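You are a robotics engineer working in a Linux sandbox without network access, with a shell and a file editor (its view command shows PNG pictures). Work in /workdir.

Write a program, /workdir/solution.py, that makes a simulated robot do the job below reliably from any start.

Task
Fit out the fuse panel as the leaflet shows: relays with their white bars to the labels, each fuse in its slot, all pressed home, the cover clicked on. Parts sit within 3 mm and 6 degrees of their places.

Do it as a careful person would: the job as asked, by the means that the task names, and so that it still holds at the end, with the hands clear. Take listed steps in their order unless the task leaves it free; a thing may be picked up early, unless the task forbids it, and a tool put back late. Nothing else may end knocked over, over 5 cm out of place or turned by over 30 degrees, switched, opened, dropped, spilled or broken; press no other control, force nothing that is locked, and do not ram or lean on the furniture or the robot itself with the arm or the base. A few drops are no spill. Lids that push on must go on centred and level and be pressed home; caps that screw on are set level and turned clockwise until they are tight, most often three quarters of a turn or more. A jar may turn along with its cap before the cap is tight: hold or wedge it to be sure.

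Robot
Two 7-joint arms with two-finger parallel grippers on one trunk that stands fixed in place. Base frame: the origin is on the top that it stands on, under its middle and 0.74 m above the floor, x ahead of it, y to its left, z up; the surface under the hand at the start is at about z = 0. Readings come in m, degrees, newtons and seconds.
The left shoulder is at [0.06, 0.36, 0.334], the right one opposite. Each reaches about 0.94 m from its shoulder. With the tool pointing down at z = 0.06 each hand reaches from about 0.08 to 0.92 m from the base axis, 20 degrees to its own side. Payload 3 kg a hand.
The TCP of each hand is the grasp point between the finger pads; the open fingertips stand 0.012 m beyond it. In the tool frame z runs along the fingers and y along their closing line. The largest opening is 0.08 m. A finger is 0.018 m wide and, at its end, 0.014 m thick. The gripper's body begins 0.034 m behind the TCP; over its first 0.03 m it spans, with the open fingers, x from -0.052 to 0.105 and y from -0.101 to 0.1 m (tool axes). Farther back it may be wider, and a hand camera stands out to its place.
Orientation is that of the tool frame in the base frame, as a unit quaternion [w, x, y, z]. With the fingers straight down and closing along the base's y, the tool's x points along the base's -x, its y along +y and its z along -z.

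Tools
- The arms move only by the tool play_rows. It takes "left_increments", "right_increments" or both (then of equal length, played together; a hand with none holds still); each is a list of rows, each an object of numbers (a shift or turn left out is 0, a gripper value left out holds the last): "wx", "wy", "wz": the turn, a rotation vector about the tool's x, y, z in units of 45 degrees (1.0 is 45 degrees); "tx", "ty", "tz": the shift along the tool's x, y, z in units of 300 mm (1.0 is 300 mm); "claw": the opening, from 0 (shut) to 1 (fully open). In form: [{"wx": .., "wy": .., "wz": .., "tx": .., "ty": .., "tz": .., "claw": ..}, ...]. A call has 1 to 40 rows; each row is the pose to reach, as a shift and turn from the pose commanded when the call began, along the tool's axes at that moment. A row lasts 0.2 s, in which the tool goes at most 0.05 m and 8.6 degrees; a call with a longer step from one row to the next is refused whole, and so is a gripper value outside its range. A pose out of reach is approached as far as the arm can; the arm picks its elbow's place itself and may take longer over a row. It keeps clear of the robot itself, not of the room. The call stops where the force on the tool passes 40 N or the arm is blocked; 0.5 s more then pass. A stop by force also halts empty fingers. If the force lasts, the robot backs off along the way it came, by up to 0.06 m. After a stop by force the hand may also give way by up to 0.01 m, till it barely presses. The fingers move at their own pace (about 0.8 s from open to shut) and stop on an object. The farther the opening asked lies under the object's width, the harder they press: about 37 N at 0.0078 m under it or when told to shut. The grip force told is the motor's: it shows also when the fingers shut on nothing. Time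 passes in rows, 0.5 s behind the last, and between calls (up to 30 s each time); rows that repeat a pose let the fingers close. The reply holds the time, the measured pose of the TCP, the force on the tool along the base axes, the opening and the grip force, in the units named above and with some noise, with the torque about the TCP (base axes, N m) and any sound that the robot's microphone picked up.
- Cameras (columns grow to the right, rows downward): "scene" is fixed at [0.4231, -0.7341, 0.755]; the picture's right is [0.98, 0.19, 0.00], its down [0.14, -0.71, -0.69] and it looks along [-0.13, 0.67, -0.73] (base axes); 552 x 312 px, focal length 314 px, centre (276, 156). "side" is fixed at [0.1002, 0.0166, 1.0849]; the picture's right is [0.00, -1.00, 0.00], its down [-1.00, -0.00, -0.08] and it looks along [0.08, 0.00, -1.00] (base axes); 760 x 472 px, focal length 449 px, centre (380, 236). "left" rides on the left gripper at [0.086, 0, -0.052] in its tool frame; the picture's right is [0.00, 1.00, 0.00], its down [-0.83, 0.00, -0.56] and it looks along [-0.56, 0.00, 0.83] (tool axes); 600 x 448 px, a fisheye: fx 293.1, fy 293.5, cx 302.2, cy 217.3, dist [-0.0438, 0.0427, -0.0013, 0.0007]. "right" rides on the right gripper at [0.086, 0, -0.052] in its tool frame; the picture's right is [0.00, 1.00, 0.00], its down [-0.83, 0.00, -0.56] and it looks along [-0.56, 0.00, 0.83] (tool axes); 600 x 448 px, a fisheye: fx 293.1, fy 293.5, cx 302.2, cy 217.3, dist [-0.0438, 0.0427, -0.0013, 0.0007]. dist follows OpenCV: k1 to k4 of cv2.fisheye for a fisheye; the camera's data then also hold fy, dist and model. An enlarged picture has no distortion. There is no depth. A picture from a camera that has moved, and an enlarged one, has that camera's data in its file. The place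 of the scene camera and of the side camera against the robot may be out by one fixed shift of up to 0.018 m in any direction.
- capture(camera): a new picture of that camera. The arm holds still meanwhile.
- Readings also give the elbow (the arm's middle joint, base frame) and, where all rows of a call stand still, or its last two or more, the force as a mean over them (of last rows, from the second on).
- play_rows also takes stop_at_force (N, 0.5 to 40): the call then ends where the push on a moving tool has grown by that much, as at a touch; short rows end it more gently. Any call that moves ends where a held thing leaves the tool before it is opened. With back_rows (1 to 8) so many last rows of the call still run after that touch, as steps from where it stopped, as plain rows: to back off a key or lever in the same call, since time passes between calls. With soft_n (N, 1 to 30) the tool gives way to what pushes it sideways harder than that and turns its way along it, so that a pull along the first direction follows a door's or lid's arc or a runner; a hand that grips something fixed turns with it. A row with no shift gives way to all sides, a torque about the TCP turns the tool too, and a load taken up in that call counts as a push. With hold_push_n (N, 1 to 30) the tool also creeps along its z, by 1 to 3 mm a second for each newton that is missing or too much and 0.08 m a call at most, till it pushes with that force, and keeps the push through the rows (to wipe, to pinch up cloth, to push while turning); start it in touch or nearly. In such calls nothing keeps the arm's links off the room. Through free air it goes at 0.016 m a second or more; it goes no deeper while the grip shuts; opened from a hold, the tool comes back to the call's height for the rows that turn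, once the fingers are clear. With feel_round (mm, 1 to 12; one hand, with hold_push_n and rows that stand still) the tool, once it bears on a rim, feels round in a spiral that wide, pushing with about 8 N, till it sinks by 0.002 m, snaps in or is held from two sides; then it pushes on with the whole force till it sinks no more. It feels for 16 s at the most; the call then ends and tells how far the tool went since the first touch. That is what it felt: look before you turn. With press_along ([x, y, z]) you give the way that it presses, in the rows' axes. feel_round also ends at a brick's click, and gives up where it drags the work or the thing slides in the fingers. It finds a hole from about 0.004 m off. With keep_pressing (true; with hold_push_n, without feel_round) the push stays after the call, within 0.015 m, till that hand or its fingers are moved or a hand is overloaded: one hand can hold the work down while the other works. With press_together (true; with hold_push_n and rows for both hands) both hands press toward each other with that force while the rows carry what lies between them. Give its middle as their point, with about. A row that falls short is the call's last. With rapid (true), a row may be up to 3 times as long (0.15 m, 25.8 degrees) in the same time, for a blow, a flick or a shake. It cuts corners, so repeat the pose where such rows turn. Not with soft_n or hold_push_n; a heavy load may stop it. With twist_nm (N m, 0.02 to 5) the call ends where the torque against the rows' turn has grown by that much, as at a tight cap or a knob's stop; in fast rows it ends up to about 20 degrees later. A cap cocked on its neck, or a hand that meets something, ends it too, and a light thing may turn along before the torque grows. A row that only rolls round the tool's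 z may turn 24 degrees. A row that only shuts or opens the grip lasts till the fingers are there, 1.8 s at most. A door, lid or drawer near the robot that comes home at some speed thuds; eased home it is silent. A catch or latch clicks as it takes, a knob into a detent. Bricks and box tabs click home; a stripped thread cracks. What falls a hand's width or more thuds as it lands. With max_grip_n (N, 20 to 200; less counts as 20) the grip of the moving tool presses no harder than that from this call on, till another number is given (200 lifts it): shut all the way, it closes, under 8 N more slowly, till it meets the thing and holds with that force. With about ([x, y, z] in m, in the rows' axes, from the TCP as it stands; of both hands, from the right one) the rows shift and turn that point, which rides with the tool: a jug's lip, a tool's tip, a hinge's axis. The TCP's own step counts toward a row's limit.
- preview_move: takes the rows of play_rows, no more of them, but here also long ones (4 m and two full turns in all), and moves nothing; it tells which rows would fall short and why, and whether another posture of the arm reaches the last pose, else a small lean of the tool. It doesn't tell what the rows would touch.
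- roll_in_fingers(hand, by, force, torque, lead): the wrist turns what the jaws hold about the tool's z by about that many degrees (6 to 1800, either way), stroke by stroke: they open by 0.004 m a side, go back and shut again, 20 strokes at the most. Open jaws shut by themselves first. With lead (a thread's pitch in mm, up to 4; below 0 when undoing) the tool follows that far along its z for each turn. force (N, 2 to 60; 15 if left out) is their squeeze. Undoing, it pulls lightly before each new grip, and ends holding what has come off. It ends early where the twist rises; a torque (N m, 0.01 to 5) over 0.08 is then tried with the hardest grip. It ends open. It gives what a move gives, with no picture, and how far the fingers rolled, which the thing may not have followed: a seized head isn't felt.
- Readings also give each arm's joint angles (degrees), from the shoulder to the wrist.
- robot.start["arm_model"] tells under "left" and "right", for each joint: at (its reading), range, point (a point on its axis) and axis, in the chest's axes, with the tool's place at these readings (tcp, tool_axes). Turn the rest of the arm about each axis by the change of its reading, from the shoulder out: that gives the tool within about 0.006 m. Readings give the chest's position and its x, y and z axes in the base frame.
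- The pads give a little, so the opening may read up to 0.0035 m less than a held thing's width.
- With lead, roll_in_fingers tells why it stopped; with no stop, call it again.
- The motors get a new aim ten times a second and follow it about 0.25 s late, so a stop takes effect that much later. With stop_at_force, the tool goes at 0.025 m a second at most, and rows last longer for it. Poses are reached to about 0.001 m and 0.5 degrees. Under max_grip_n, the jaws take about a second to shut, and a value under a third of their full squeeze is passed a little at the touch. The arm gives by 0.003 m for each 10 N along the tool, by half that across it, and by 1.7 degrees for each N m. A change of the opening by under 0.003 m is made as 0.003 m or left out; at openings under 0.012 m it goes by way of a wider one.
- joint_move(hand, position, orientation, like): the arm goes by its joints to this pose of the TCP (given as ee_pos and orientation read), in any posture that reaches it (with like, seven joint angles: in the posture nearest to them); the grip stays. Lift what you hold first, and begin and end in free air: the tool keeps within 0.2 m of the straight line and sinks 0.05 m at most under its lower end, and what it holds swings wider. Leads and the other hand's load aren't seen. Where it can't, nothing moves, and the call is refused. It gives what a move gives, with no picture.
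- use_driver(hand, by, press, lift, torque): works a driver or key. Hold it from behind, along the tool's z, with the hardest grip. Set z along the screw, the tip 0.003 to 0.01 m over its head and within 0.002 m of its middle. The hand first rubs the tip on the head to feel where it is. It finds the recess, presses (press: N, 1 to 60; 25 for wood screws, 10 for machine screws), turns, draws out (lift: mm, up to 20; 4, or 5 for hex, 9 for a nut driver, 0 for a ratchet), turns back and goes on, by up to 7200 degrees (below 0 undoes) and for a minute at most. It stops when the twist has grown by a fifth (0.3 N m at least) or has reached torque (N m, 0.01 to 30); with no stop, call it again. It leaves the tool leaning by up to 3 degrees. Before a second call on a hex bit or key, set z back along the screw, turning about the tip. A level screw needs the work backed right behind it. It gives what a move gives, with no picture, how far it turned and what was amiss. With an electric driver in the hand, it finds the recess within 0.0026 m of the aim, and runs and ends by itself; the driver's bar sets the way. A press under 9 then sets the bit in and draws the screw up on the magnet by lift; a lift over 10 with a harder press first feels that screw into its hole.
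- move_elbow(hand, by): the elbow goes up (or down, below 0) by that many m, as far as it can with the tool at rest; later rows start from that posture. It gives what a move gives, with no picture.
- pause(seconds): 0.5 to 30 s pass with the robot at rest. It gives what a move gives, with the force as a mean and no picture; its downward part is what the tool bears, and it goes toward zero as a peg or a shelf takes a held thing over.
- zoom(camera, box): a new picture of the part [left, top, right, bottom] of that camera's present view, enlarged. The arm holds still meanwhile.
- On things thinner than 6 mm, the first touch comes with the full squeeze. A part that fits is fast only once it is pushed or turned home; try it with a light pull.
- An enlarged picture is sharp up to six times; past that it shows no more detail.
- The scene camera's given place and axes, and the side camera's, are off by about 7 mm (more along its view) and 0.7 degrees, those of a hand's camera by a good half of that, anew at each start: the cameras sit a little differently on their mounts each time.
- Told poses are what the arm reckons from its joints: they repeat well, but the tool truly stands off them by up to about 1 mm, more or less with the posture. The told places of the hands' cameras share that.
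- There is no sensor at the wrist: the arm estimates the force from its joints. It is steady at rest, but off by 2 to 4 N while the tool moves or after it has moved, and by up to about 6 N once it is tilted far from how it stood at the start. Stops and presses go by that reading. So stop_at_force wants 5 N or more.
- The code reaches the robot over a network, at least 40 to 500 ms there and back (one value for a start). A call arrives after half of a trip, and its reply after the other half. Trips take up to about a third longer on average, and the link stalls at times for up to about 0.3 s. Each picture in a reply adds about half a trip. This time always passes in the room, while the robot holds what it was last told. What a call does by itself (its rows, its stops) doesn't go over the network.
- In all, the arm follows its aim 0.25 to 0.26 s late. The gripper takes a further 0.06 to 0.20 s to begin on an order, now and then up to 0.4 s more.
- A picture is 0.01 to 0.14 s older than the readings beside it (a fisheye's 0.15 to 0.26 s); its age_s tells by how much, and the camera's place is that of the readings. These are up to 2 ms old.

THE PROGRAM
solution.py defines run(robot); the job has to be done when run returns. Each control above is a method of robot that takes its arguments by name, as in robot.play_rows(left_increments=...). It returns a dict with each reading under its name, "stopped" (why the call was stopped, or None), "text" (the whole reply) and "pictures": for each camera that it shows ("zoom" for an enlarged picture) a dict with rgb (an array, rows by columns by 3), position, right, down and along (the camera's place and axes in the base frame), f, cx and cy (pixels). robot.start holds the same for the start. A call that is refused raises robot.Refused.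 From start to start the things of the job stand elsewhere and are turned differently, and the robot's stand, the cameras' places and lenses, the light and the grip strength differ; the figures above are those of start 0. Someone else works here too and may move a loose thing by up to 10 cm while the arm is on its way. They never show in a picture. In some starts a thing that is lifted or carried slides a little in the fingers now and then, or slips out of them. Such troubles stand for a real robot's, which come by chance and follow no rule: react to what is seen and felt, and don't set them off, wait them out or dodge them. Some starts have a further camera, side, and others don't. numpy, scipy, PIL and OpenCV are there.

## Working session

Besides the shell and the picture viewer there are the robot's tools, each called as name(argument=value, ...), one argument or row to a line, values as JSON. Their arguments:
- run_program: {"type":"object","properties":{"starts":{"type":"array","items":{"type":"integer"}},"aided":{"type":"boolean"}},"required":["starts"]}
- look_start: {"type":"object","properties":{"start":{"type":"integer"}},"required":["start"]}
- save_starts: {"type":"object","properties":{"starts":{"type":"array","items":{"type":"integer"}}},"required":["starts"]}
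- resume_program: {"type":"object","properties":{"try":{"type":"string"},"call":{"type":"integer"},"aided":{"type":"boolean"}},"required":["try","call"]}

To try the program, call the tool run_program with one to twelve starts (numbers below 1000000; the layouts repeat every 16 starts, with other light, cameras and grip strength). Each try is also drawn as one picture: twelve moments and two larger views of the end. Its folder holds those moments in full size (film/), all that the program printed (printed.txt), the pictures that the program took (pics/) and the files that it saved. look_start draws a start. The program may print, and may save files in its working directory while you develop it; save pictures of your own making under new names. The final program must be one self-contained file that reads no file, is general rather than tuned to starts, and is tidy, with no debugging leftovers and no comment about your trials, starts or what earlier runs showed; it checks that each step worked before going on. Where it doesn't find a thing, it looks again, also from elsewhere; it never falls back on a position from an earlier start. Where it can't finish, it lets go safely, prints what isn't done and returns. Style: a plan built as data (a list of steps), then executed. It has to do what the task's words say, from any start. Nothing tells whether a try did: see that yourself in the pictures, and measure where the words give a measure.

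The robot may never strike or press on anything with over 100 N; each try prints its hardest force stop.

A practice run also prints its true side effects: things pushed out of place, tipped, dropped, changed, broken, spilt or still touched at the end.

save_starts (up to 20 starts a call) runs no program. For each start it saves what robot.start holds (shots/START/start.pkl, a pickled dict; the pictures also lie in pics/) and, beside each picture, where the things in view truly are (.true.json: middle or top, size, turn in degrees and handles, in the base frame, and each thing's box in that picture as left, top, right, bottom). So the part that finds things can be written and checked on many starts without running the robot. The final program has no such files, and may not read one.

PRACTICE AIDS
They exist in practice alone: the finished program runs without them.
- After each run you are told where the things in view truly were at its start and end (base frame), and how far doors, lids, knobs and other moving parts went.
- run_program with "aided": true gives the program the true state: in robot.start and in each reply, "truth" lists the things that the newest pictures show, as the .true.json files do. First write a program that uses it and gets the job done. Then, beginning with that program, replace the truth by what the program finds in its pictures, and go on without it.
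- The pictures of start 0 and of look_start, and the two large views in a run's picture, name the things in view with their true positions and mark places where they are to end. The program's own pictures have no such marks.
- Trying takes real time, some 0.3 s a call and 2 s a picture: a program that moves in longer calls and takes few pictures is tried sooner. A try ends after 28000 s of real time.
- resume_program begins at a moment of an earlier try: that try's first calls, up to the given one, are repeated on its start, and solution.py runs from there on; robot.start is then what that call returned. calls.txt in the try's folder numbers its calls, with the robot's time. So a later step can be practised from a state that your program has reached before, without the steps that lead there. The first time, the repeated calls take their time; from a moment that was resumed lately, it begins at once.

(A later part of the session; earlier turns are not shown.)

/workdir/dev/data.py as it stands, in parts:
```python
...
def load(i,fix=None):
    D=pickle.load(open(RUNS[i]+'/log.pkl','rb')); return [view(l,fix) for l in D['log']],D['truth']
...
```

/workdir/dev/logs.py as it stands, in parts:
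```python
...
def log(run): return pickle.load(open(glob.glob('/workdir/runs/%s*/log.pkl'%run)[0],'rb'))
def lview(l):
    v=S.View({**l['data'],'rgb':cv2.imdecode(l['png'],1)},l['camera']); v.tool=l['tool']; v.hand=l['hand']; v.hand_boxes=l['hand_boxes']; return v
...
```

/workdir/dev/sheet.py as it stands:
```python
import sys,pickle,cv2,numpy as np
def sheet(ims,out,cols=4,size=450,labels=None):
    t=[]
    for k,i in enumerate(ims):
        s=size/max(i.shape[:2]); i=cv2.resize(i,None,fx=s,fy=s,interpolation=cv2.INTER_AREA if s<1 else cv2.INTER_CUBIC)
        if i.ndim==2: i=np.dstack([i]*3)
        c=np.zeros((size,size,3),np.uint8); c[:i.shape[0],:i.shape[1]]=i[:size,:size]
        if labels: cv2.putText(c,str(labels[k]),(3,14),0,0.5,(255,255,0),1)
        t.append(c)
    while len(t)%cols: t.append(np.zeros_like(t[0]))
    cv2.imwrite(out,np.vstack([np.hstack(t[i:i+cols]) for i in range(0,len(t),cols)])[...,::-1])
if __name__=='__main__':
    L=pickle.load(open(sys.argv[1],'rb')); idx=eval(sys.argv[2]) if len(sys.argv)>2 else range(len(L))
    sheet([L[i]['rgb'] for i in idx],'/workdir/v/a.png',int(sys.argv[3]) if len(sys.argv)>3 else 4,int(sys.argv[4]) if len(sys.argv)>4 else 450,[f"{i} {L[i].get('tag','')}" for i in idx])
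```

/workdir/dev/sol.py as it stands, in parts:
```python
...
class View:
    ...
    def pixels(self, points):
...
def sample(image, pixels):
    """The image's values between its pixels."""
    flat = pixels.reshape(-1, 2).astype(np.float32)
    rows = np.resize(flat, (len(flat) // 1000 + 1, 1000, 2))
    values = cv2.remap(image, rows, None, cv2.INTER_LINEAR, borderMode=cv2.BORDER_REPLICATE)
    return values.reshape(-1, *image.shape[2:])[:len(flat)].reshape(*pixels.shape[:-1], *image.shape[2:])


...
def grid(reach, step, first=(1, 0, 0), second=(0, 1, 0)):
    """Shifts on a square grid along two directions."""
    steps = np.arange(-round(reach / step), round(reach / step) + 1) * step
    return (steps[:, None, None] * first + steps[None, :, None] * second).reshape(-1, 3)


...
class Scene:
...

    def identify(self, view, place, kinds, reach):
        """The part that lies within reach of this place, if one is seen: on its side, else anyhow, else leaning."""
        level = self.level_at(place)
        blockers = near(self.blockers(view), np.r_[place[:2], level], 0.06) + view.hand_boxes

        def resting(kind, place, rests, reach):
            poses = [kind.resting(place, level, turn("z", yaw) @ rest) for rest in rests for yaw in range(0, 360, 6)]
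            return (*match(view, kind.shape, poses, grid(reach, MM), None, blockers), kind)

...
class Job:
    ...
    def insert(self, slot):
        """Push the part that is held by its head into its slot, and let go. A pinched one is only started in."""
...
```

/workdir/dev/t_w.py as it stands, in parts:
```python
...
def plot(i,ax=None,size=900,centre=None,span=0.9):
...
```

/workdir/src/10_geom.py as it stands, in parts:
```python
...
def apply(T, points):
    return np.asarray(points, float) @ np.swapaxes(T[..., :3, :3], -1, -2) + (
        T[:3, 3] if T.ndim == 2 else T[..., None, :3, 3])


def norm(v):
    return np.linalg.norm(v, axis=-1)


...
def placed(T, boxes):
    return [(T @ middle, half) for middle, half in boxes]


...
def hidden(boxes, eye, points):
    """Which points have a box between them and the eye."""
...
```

View /workdir/v/a.png

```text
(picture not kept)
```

```bash
cd /workdir && cat src/40_rig.py
```

```text
# ---------------------------------------------------------------- moving and looking

PARKED = np.radians([30, -63, -56, 117, -50, 103, -49])
ROOM_WANTED = np.array([0.025, 0.02, 0.04])
CRAMPED = 0.035


class Rig:
    """The robot with what it was last told and read, and ways for its arms round the obstacles."""

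    def __init__(self, robot, obstacles):
        self.robot, self.obstacles = robot, obstacles
        self.read = dict(robot.start)
        chest = np.array(self.read["chest position"])
        self.arm = {h: Arm(robot.start["arm_model"][h], chest) for h in HANDS}
        self.lens = {h: robot.start["pictures"][h] for h in HANDS}
        self.aim = {h: self.pose(h) for h in HANDS}
        self.camera_fix = {h: np.eye(4) for h in HANDS}
        self.load = {h: np.zeros((0, 4)) for h in HANDS}
        self.unreached = {h: [] for h in HANDS}
        self.snaps = 0
        self.random = np.random.default_rng(1)

    def call(self, name, **arguments):
        try:
            reply = getattr(self.robot, name)(**arguments)
        except self.robot.Refused as refusal:
            raise Refusal(f"{name} was refused: {refusal}") from None
        self.read.update(reply)
        self.snaps += any(sound in reply["text"] for sound in ("snap", "click"))
        return reply

    def pose(self, hand):
        T = shift(*self.read[hand + "_ee_pos"])
        T[:3, :3] = Rotation.from_quat(np.roll(self.read[hand + "_orientation"], -1)).as_matrix()
        return T

    def joints(self, hand):
        return np.radians(self.read[hand + "_joint angles"])

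    def opening(self, hand):
        return self.read[hand + "_opening"]

    def force(self, hand):
        return np.array(self.read[hand + "_ft_force"])

    # ---- straight moves

    def rows(self, hand, goal, step, opening=None, hold=0):
        way = untwist(inv(self.aim[hand]) @ goal)
        count = int(max(1, np.ceil(norm(way[:3]) / step), np.ceil(np.degrees(norm(way[3:])) / 7)))
        count = min(count, 40 - hold)
        units = way / ([0.3] * 3 + [np.pi / 4] * 3)
        claw = {} if opening is None else {"claw": float(opening / FULL_OPENING)}
        return [{**dict(zip(("tx", "ty", "tz", "wx", "wy", "wz"), (units * min(1, k / count)).tolist())), **claw}
                for k in range(1, count + hold + 1)]

    def slide(self, hand, goal, step=0.03, opening=None, hold=0, **options):
        """Move the tool along a straight line."""
        start = self.aim[hand]
        reply = self.call("play_rows", **{hand + "_increments": self.rows(hand, goal, step, opening, hold)},
                          **options)
        self.aim[hand] = goal.copy()
        if reply["stopped"] and "on the row's line" in reply["text"]:
            way = untwist(inv(start) @ goal)
            done = untwist(inv(start) @ self.pose(hand))[:3] @ way[:3] / max(way[:3] @ way[:3], 1e-12)
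            self.aim[hand] = start @ twist(way * np.clip(done, 0, 1))
        elif reply["stopped"] or "short" in reply["text"]:
            self.aim[hand] = self.pose(hand)
        return reply

    def preview(self, hand, goal):
        return self.call("preview_move", **{hand + "_increments": self.rows(hand, goal, 1)[-1:]})["text"]

    def grip(self, hand, opening):
        self.slide(hand, self.aim[hand], opening=opening)
        return self.opening(hand)

    # ---- postures

    def balls(self, hand, q):
        """Balls round the arm, the hand and its load, for each posture."""
        links, T = self.arm[hand].balls(q)
        reach = self.opening(hand) / 2 + 0.012
        tips = [(0, side * reach, z, 0.017) for side in (-1, 1) for z in (0.002, -0.022)]
        own = np.vstack([PALM_BALLS, tips, self.load[hand]])
        radii = np.broadcast_to(own[:, 3:], (len(q), len(own), 1))
        return np.concatenate([links, np.concatenate([apply(T, own[:, :3]), radii], 2)], 1)

    def room_from_body(self, hand, balls):
        """How far the arm keeps from the robot's body and from itself, less what the robot wants to spare."""
        arm = balls[:, ELBOW:balls.shape[1] - len(self.load[hand])]
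        shoulder = self.balls(OTHER[hand], PARKED[None])[:, :UPPER_ARM]
        palm = balls[:, PALM:PALM + len(PALM_BALLS)]
        return np.min([box_gap(ARM_FEET + ROBOT_POST, arm), ball_gap(arm, shoulder),
                       foot_gap(palm[..., :3], palm[..., 3]),
                       ball_gap(balls[:, :UPPER_ARM + 1], arm[:, WRIST - ELBOW:]) - 0.025], 0)

    def rooms(self, hand, q):
        """For each posture, the room from the table and the things, from the body and from the other arm."""
        balls = self.balls(hand, q)
        moving = balls[:, ELBOW:]
        things = np.minimum(box_gap(self.obstacles(), moving), (moving[..., 2] - moving[..., 3]).min(1))
        other = self.balls(OTHER[hand], self.joints(OTHER[hand])[None])[:, SHOULDER:]
        return np.c_[things, self.room_from_body(hand, balls), ball_gap(moving, other)]

    def postures(self, hand, poses):
        """Postures for the first pose from which the tool can go on through the others.

        Gives (cost, postures along the poses), the cheapest first.
        """
        arm, now = self.arm[hand], self.joints(hand)
        q, good = arm.solve(poses[-1], np.vstack([now, arm.seeds]))
        path = [q[good]]
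        for pose in poses[-2::-1]:
            if not len(path[0]):
                return []
            q, good = arm.solve(pose, path[0], 25)
            good &= np.abs(q - path[0]).max(1) < 1.2
            path = [p[good] for p in [q] + path]
        if not len(path[0]):
            return []
        cost, things, body = 0.15 * np.abs(path[0] - now).max(1), np.inf, np.inf
        for q in path:
            balls = self.balls(hand, q)
            things = np.minimum(things, box_gap(self.obstacles(), balls[:, ELBOW:PALM]))
            body = np.minimum(body, self.room_from_body(hand, balls))
            low = np.maximum(0, 0.5 - balls[:, ELBOW, 2]) * 4 + np.maximum(0, 0.2 - balls[:, WRIST, 2]) * 10
            cost = cost + (arm.strain(q) + low) / len(path)
        cost += np.maximum(0, 1 - things / 0.04) ** 2 + 2 * np.maximum(0, 1 - body / CRAMPED) ** 2
        return [(cost[k], np.array([q[k] for q in path])) for k in np.argsort(cost)
                if things[k] > 0.003 and body[k] > -0.002]

    def effort(self, hand, poses):
        """The cost of the best posture for these poses; infinite where the hand can't get to the first."""
        options = self.postures(hand, poses)
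        if not options or self.rooms(hand, options[0][1][:1])[0, 0] < 0.005:
            return np.inf
        return options[0][0] + 3 * sum(any(alike(pose, T, 0.015, 10) for pose in poses) for T in self.unreached[hand])

    # ---- moves by the joints

    def route(self, hand, goal):
        """Postures that lead to the goal posture: a tree grows from either end until they meet."""
        arm, ends = self.arm[hand], np.array([self.joints(hand), goal])
        rooms, places = self.rooms(hand, ends), arm.chain(ends)[2][:, :3, 3]

        def free(a, b):
            share = np.linspace(0, 1, int(np.abs(b - a).max() / 0.07) + 4)
            q = a + np.outer(share, b - a)
            tcp = arm.chain(q)[2][:, :3, 3]
            if (norm(tcp - tcp[0] - np.outer(share, tcp[-1] - tcp[0])).max() > 0.15
                    or tcp[:, 2].min() < min(tcp[0, 2], tcp[-1, 2]) - 0.035):
                return False
            near_the_ends = (rooms + 0.1 * norm(tcp[:, None] - places)[..., None]).min(1)
            return (self.rooms(hand, q) >= np.minimum(ROOM_WANTED, near_the_ends) - 0.003).all()

        def shortened(path):
            if len(path) < 2:
                return []
            k = next(k for k in range(len(path) - 1, 0, -1) if k == 1 or free(path[0], path[k]))
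            return [path[k]] + shortened(path[k:])

        if free(*ends):
            return [goal]
        trees = [[ends[0]]], [[ends[1]]]
        for k in range(900):
            target = self.random.normal(ends[0] + self.random.uniform() * (ends[1] - ends[0]), 0.15 + k / 900)
            branch = min(trees[k % 2], key=lambda path: norm(path[-1] - target))
            way = np.clip(target, arm.low + 0.12, arm.high - 0.12) - branch[-1]
            q = branch[-1] + way * min(1, self.random.uniform(0.2, 1.6) / norm(way))
            if free(branch[-1], q):
                trees[k % 2].append(branch + [q])
                other = min(trees[1 - k % 2], key=lambda path: norm(path[-1] - q))
                if free(q, other[-1]):
                    path = branch + [q] + other[::-1]
                    return shortened(path[::-1] if k % 2 else path)
        return None

    def joint_move(self, hand, q, T=None, halvings=3):
        """Go to a posture, in halves if the whole move is refused; gives the reason of a stop."""
        T = self.arm[hand].chain(q[None])[2][0] if T is None else T
        quaternion = np.roll(Rotation.from_matrix(T[:3, :3]).as_quat(), 1)
        try:
            stopped = self.call("joint_move", hand=hand, position=T[:3, 3].tolist(),
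                                orientation=quaternion.tolist(), like=np.degrees(q).tolist())["stopped"]
        except Refusal:
            if not halvings or halvings == 3 and "no clear posture" in self.preview(hand, T):
                raise
            return (self.joint_move(hand, (self.joints(hand) + q) / 2, None, halvings - 1)
                    or self.joint_move(hand, q, T, halvings - 1))
        self.aim[hand] = self.pose(hand) if stopped else T.copy()
        return stopped

    def go(self, hand, goal, T=None):
        """Go round the obstacles to a posture; tells whether it got there. From a knock it draws back."""
        way = self.route(hand, goal)
        for k, q in enumerate(way or []):
            before = self.joints(hand)
            try:
                stopped = self.joint_move(hand, q, T if k == len(way) - 1 else None)
            except Refusal:
                return False
            if stopped and "left the tool" in stopped:
                raise Trouble(f"the {hand} hand lost its load")
            if stopped:
                self.unreached[hand].append(self.arm[hand].chain(goal[None])[2][0])
                self.joint_move(hand, before)
                return False
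        return way is not None

    def park(self, hand):
        """Take the arm out to its side; tells whether it is there."""
        place = self.arm[hand].chain(PARKED[None])[2][0, :3, 3]
        return norm(self.pose(hand)[:3, 3] - place) < 0.03 or any(self.go(hand, PARKED) for _ in range(3))

    def travel(self, hand, poses, make_room=True):
        """Go to the first of the poses, in a posture from which the tool can slide on to the last."""
        paths = []
        for _, path in self.postures(hand, poses):
            if all(np.abs(path[0] - other[0]).max() > 0.35 for other in paths):
                paths.append(path)
        for attempt, path in enumerate(paths[:1] + paths[:4]):
            rooms = self.rooms(hand, np.vstack([np.linspace(self.joints(hand), path[0], 8)[2:], path]))
            if make_room and (attempt or rooms[:, 2].min() < 0.07):
                self.park(OTHER[hand])
            cramped = len(poses) > 1 and (rooms[6:, 1].min() < CRAMPED or self.arm[hand].strain(path).max() > 0.3)
            if self.go(hand, path[0], poses[0]):
                outlook = self.preview(hand, poses[-1]) if cramped else ""
                if "short" not in outlook:
                    return
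                if "no clear posture" in outlook and (attempt or "other arm" not in outlook):
                    break
        self.unreached[hand].append(poses[-1])
        raise Trouble(f"no way for the {hand} arm")

    # ---- the hands' cameras

    def hand_boxes(self):
        return [b for h in HANDS for b in placed(self.pose(h), hand_boxes(self.opening(h)))]

    def camera(self, hand):
        return View(self.lens[hand], self.pose(hand) @ CAMERA_MOUNT @ self.camera_fix[hand])

    def look(self, hand, target=None, radius=None):
        """A picture from the hand's camera: all of it, or enlarged round a ball."""
        if target is None:
            data = self.call("capture", camera=hand)["pictures"][hand]
        else:
            whole = self.camera(hand)
            reach = whole.data["f"] * radius / norm(target - whole.eye)
            size = np.array(whole.rgb.shape[1::-1])
            middle = np.clip(whole.pixels(target), 10, size - 10)
            edges = np.r_[np.maximum(middle - reach, 0), np.minimum(middle + reach, size)]
            data = self.call("zoom", camera=hand, box=np.round(edges).astype(int).tolist())["pictures"]["zoom"]
        told = shift(*data["position"])
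        told[:3, :3] = Rotation.from_matrix(np.array([data["right"], data["down"], data["along"]]).T).as_matrix()
        view = View(data, told @ self.camera_fix[hand])
        view.hand, view.told, view.tool, view.hand_boxes = hand, told, self.pose(hand), self.hand_boxes()
        return view


def looking_at(target, yaw, tilt, distance):
    """The tool's pose that has the target in the middle of the picture."""
    camera = tool_down((0, 0, 0), yaw, tilt) @ CAMERA_MOUNT
    return tool_down(target - camera[:3, 2] * distance - camera[:3, 3], yaw, tilt)
```

```bash
cd /workdir/dev && cat logs.py | head -40; ls ../runs/*/log.pkl | wc -l; sed -n 1,60p ../src/30_see.py
```

```text
import sys,cv2,glob,pickle,json,numpy as np; sys.path.insert(0,'/workdir/dev')
import sol as S
from sheet import sheet
from data import draw, edge_offsets
MM=0.001
def log(run): return pickle.load(open(glob.glob('/workdir/runs/%s*/log.pkl'%run)[0],'rb'))
def lview(l):
    v=S.View({**l['data'],'rgb':cv2.imdecode(l['png'],1)},l['camera']); v.tool=l['tool']; v.hand=l['hand']; v.hand_boxes=l['hand_boxes']; return v
def f6(T): return np.round(S.untwist(T)*np.repeat([1000,57.3],3),2)
74
# ---------------------------------------------------------------- fitting shapes to pictures

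class View:
    """A picture from a hand's camera; `camera` is the camera's pose in the base frame."""

    def __init__(self, data, camera):
        self.data, self.camera, self.rgb = data, camera, data["rgb"]
        self.known_slopes = {}

    @property
    def eye(self):
        return self.camera[:3, 3]

    def pixels(self, points):
        c, d = (np.asarray(points) - self.eye) @ self.camera[:3, :3], self.data
        if "dist" in d:
            off = np.hypot(c[..., 0], c[..., 1]) + 1e-12
            angle = np.arctan2(off, c[..., 2])
            scale = angle * np.polyval([*d["dist"][::-1], 1], angle ** 2) / off
        else:
            scale = 1 / np.maximum(c[..., 2], 1e-3)
        return c[..., :2] * scale[..., None] * [d["f"], d.get("fy", d["f"])] + [d["cx"] - 0.5, d["cy"] - 0.5]

    def shows(self, pixels, border=2):
        return ((pixels >= border) & (pixels < np.array(self.rgb.shape[1::-1]) - 1 - border)).all(-1)

    def scale(self, point):
        """Pixels to a metre at that point."""
        return self.data["f"] / norm(point - self.eye)

    def slopes(self, blur):
        """How each colour changes to the right and downward, against its level nearby."""
        if blur not in self.known_slopes:
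            image = cv2.GaussianBlur(self.rgb.astype(np.float32), (0, 0), blur)
            level = cv2.blur(image, (int(16 * blur) | 1,) * 2) + 25
            self.known_slopes[blur] = [cv2.Sobel(image, cv2.CV_32F, dx, 1 - dx, scale=blur / 8) / level
                                       for dx in (1, 0)]
        return self.known_slopes[blur]


def sample(image, pixels):
    """The image's values between its pixels."""
    flat = pixels.reshape(-1, 2).astype(np.float32)
    rows = np.resize(flat, (len(flat) // 1000 + 1, 1000, 2))
    values = cv2.remap(image, rows, None, cv2.INTER_LINEAR, borderMode=cv2.BORDER_REPLICATE)
    return values.reshape(-1, *image.shape[2:])[:len(flat)].reshape(*pixels.shape[:-1], *image.shape[2:])


class Shape:
    """A thing as boxes, with points along their edges and round the marks on their upper faces.

    A solid is (box, radius of its edges); a mark is (flat box, +1 if light or -1 if dark).
    """

    def __init__(self, solids, marks=(), step=2 * MM):
        self.boxes = [solid for solid, _ in solids]
        rows = []
        for (middle, half), radius, sign in [(*s, 0) for s in solids] + [(m, 0, sign) for m, sign in marks]:
            axes = middle[:3, :3].T
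            for (a, b, c), sb, sc in itertools.product(((0, 2, 1), (1, 2, 0), (2, 0, 1)), (1, -1), (1, -1)):
```

```bash
cd /workdir/dev && cat > t_col2.py <<'E'
from logs import *
import itertools,re
rows=[]
for f in sorted(glob.glob('/workdir/runs/*/log.pkl')):
    run=f.split('/')[-2]
    try: L=pickle.load(open(f,'rb'))
    except Exception as e: print(run,'bad'); continue
    known=[]
    for i,l in enumerate(L):
        if l['kind']!='relay' or l['tag'] not in('identify','hover') or 'png' not in l: continue
        T=l['pose']
        if l['tag']=='identify':
            c=l['info'].rstrip(')').split(', ')[-1]
            sh=max(float(x) for x in re.findall(r'\((-?[\d.]+), [fr]\)',l['info']))
            if sh<0.6: continue
            if c in('grey','brown'): known.append((T[:3,3],c))
        else:
            if float(l['info'][1:].split(',')[0])<0.55: continue
        v=lview(l); blurred=cv2.blur(v.rgb,(5,5)); to_eye=v.eye-T[:3,3]; kind=S.RELAY; faces=[]
        for axis,sign in sorted(itertools.product(range(3),(1,-1)),key=lambda face:-face[1]*T[2,face[0]]):
            p=S.apply(T,np.roll(np.insert(S.grid(0.8,0.4)[:,:2],0,sign,1),axis,1)*kind.half)
            p=p[~S.hidden([*l['blockers'],*S.placed(T,kind.legs)],v.eye,p)]
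            if len(p)>=8 and sign*T[:3,axis]@to_eye>0.25*S.norm(to_eye):
                faces.append((sign*T[2,axis]<0.6,np.median(S.sample(blurred,v.pixels(p)),0),axis,sign))
        rows.append([run,i,l['tag'],T[:3,3],faces,np.median(v.rgb.reshape(-1,3),0),cv2.resize(v.rgb,(96,96),interpolation=cv2.INTER_AREA)])
    for r in rows:
        if r[0]==run:
            cs=[c for p,c in known if S.norm(p-r[3])<0.008]
            r.append(max(set(cs),key=cs.count) if cs else None)
pickle.dump(rows,open('col2.pkl','wb')); print(len(rows))
E
OMP_NUM_THREADS=1 python3 t_col2.py && cat > t_col3.py <<'E'
import pickle,numpy as np,matplotlib; matplotlib.use('Agg'); import matplotlib.pyplot as P
R=pickle.load(open('col2.pkl','rb'))
f,ax=P.subplots(2,2,figsize=(17,12))
for r in R:
    for side,c,_,_ in r[4]:
        col={'grey':'b','brown':'r',None:'g'}[r[-1]]
        ax[0,int(side)].plot(c[0],np.log((c[0]+6)/(c[2]+6)),col+('.' if r[2]=='identify' else 'x'))
        ax[1,int(side)].plot(c[0],np.log((c[0]+6)/(c[1]+6)),col+('.' if r[2]=='identify' else 'x'))
for a,t in zip(ax.ravel(),('top R/B','side R/B','top R/G','side R/G')): a.grid(); a.set_title(t)
P.tight_layout(); P.savefig('/workdir/v/a.png',dpi=90)
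E
python3 t_col3.py
```

```text
Traceback (most recent call last):
  File "/workdir/dev/t_col2.py", line 10, in <module>
    if l['kind']!='relay' or l['tag'] not in('identify','hover') or 'png' not in l: continue
       ~^^^^^^^^
KeyError: 'kind'
python3.13: can't open file '/workdir/dev/t_col3.py': [Errno 2] No such file or directory
```

```bash
cd /workdir/dev && sed -i "s/if l\['kind'\]!='relay'/if l.get('kind')!='relay' or 'blockers' not in l/" t_col2.py && sed -i "s/sh=max(float(x) for x in re.findall(r'\\\\((-?\[\\\\d.\]+), \[fr\]\\\\)',l\['info'\]))/sh=max([0]+[float(x) for x in re.findall(r'\\\\((-?[\\\\d.]+), [fr]\\\\)',l['info'])])/" t_col2.py && grep -n "sh=max" t_col2.py; cat > t_col3.py <<'E'
import pickle,numpy as np,cv2
R=pickle.load(open('col2.pkl','rb'))
W,H=800,560
im=np.full((2*H,2*W,3),255,np.uint8)
for j in range(2):
  for i in range(2):
    for v in np.arange(-0.4,1.41,0.2):
        y=int(i*H+H-(v+0.4)/1.9*H-10); cv2.line(im,(j*W,y),(j*W+W-20,y),(220,220,220)); cv2.putText(im,'%.1f'%v,(j*W,y),0,0.4,(0,0,0))
    for x in range(0,256,25):
        X=j*W+int(x*3); cv2.line(im,(X,i*H),(X,i*H+H-10),(220,220,220)); cv2.putText(im,str(x),(X,i*H+H-2),0,0.4,(0,0,0))
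    cv2.putText(im,('top','side')[j]+(' R/B',' R/G')[i],(j*W+300,i*H+20),0,0.7,(0,0,0))
for r in R:
    for side,c,_,_ in r[4]:
        col={'grey':(255,0,0),'brown':(0,0,255),None:(0,160,0)}[r[-1]]
        for i,k in enumerate((2,1)):
            v=np.log((c[0]+6)/(c[k]+6)); p=(int(side)*W+int(c[0]*3),int(i*H+H-(v+0.4)/1.9*H-10))
            cv2.circle(im,p,2,col,-1) if r[2]=='identify' else cv2.drawMarker(im,p,col,cv2.MARKER_TILTED_CROSS,7)
cv2.imwrite('/workdir/v/a.png',im)
E
OMP_NUM_THREADS=1 python3 t_col2.py && python3 t_col3.py
```

```text
14:            sh=max([0]+[float(x) for x in re.findall(r'\((-?[\d.]+), [fr]\)',l['info'])])Traceback (most recent call last):
  File "/workdir/dev/t_col2.py", line 10, in <module>
    if l.get('kind')!='relay' or 'blockers' not in l or l['tag'] not in('identify','hover') or 'png' not in l: continue
       ^^^^^
AttributeError: 'str' object has no attribute 'get'
```

View /workdir/v/a.png

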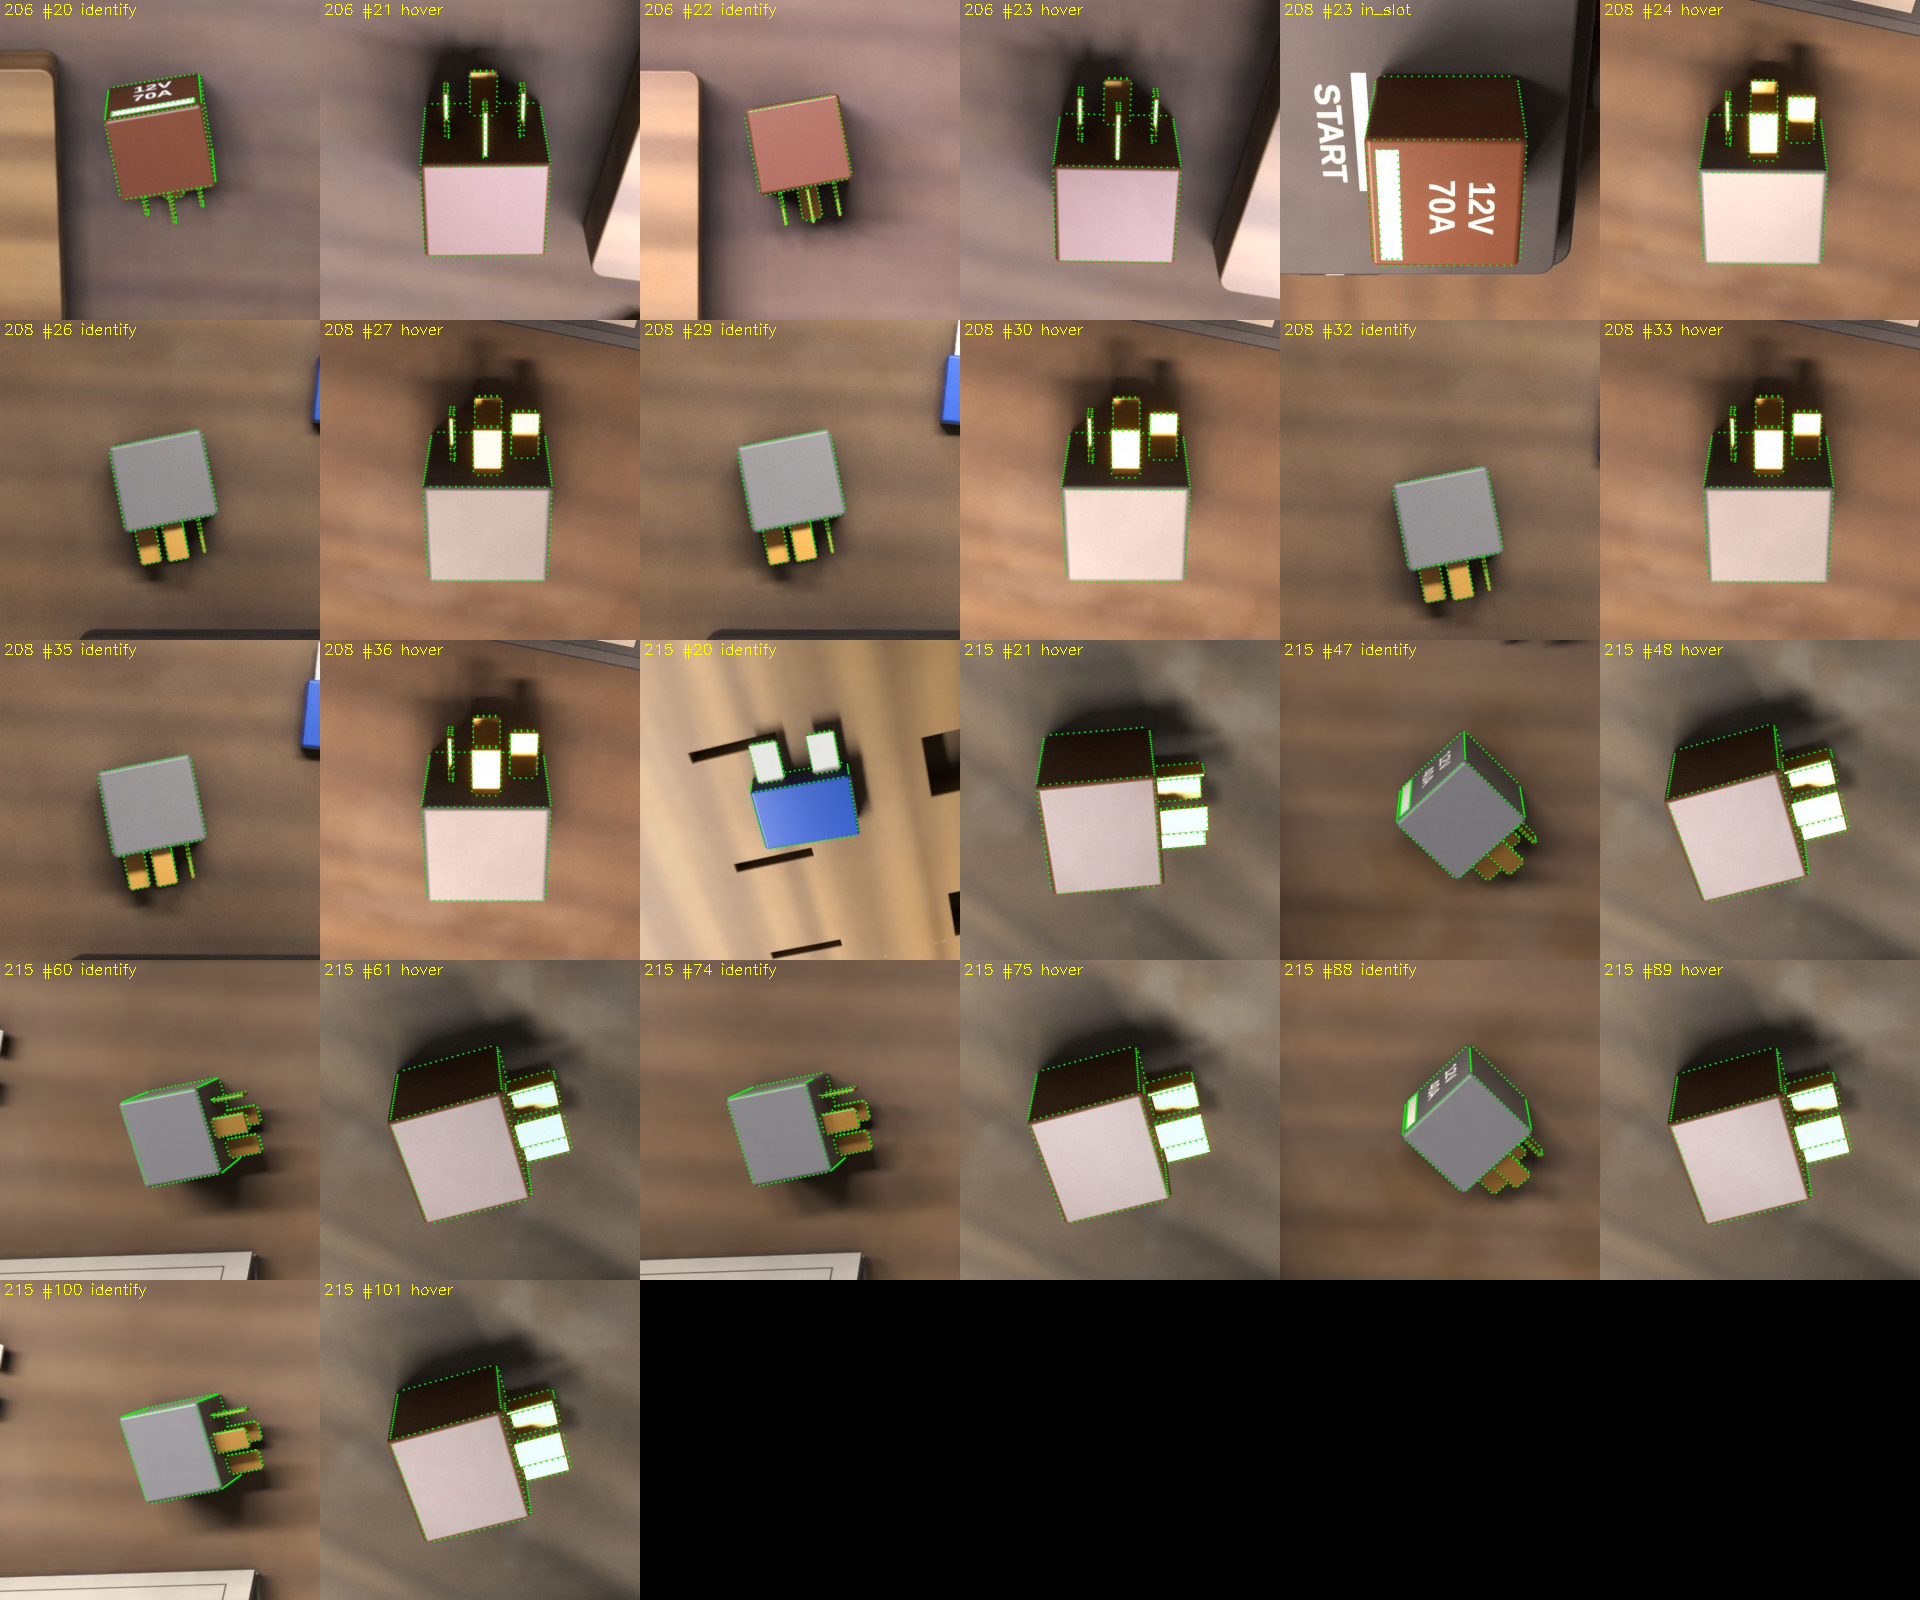

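```bash
cd /workdir/dev && sed -i "s/if l.get('kind')!='relay'/if not isinstance(l,dict) or l.get('kind')!='relay'/" t_col2.py && OMP_NUM_THREADS=1 python3 t_col2.py && python3 t_col3.py && echo ok
```

```text
487
ok
```

View /workdir/v/a.png

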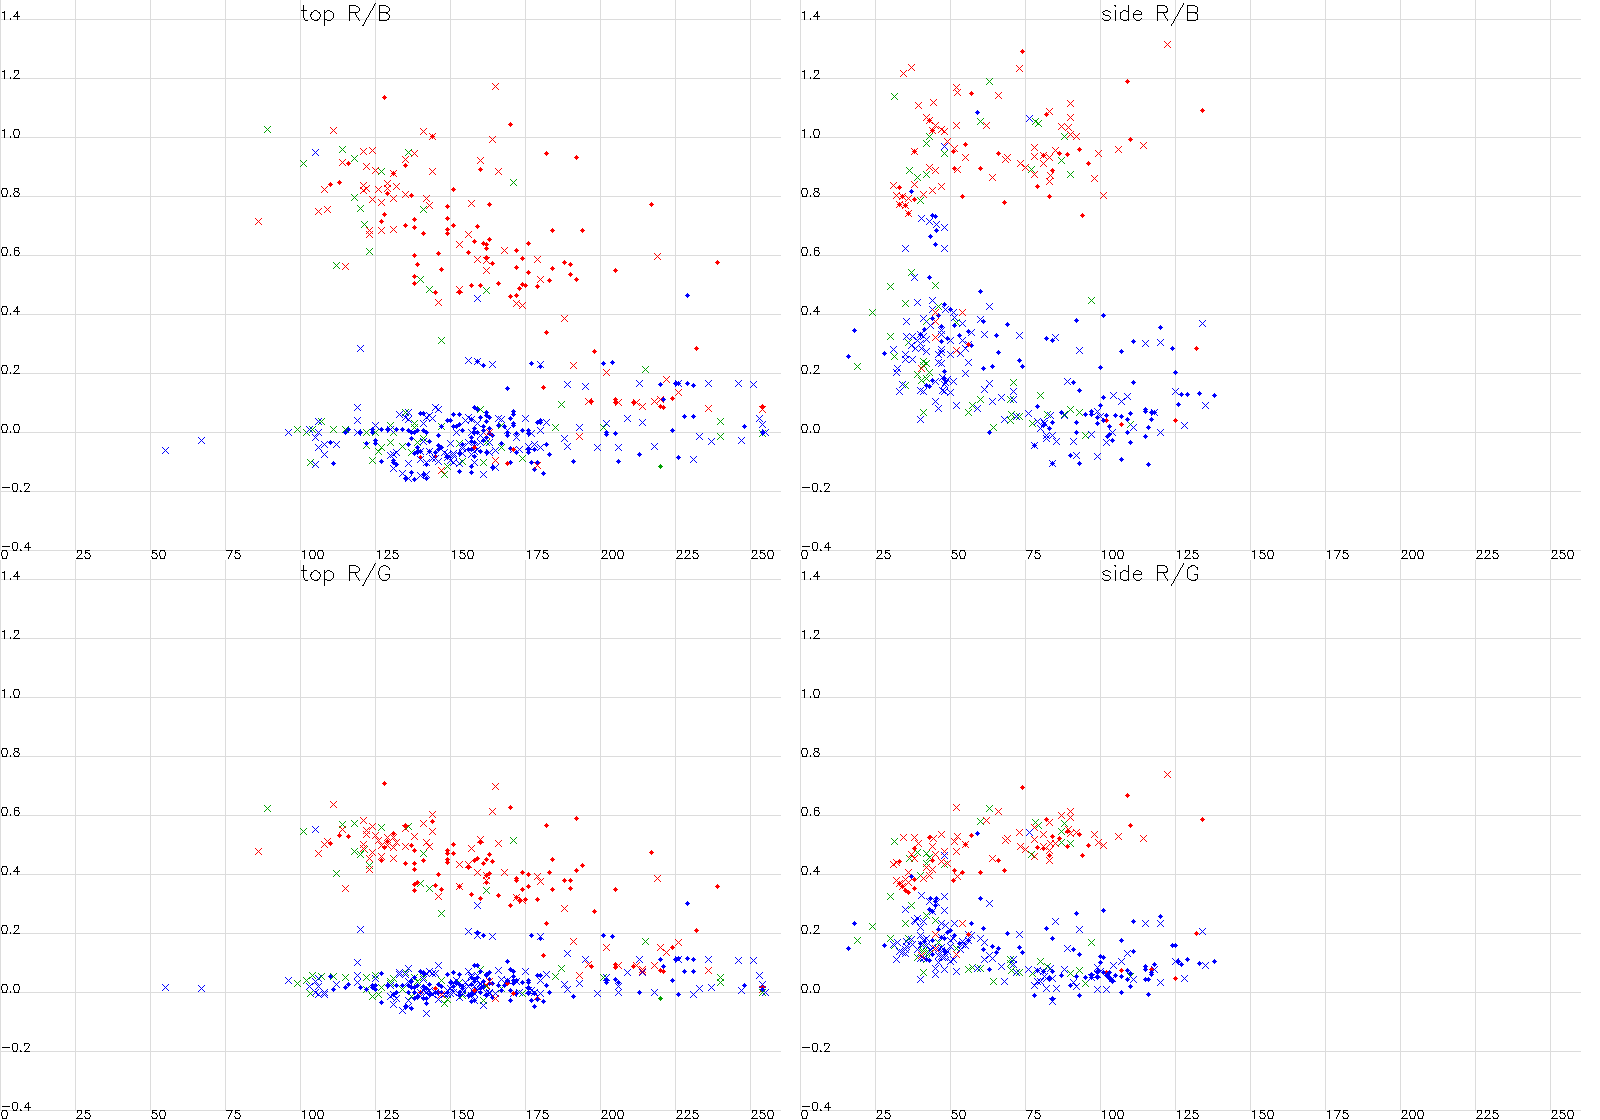

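```bash
cd /workdir/dev && cat > t_col4.py <<'E'
import pickle,numpy as np,cv2
from sheet import sheet
R=pickle.load(open('col2.pkl','rb')); ims=[];lab=[]
w=lambda c:np.log((c[0]+6)/(c[2]+6))
for r in R:
    top=[c for s,c,_,_ in r[4] if not s]; side=[c for s,c,_,_ in r[4] if s]
    if any(0.12<w(c)<0.42 and c[0]<210 for c in top) or any(0.5<w(c)<0.76 for c in side):
        ims.append(cv2.resize(r[6],(192,192))); lab.append('%s %d %s'%(r[0].replace('_start','/'),r[1],(r[-1] or '-')[0]))
        cv2.putText(ims[-1],' '.join('%d:%.2f'%(c[0],w(c)) for c in top+side),(2,185),0,0.42,(0,255,0),1)
print(len(ims)); sheet(ims,'/workdir/v/a.png',9,192,lab)
E
python3 t_col4.py
```

```text
37
```

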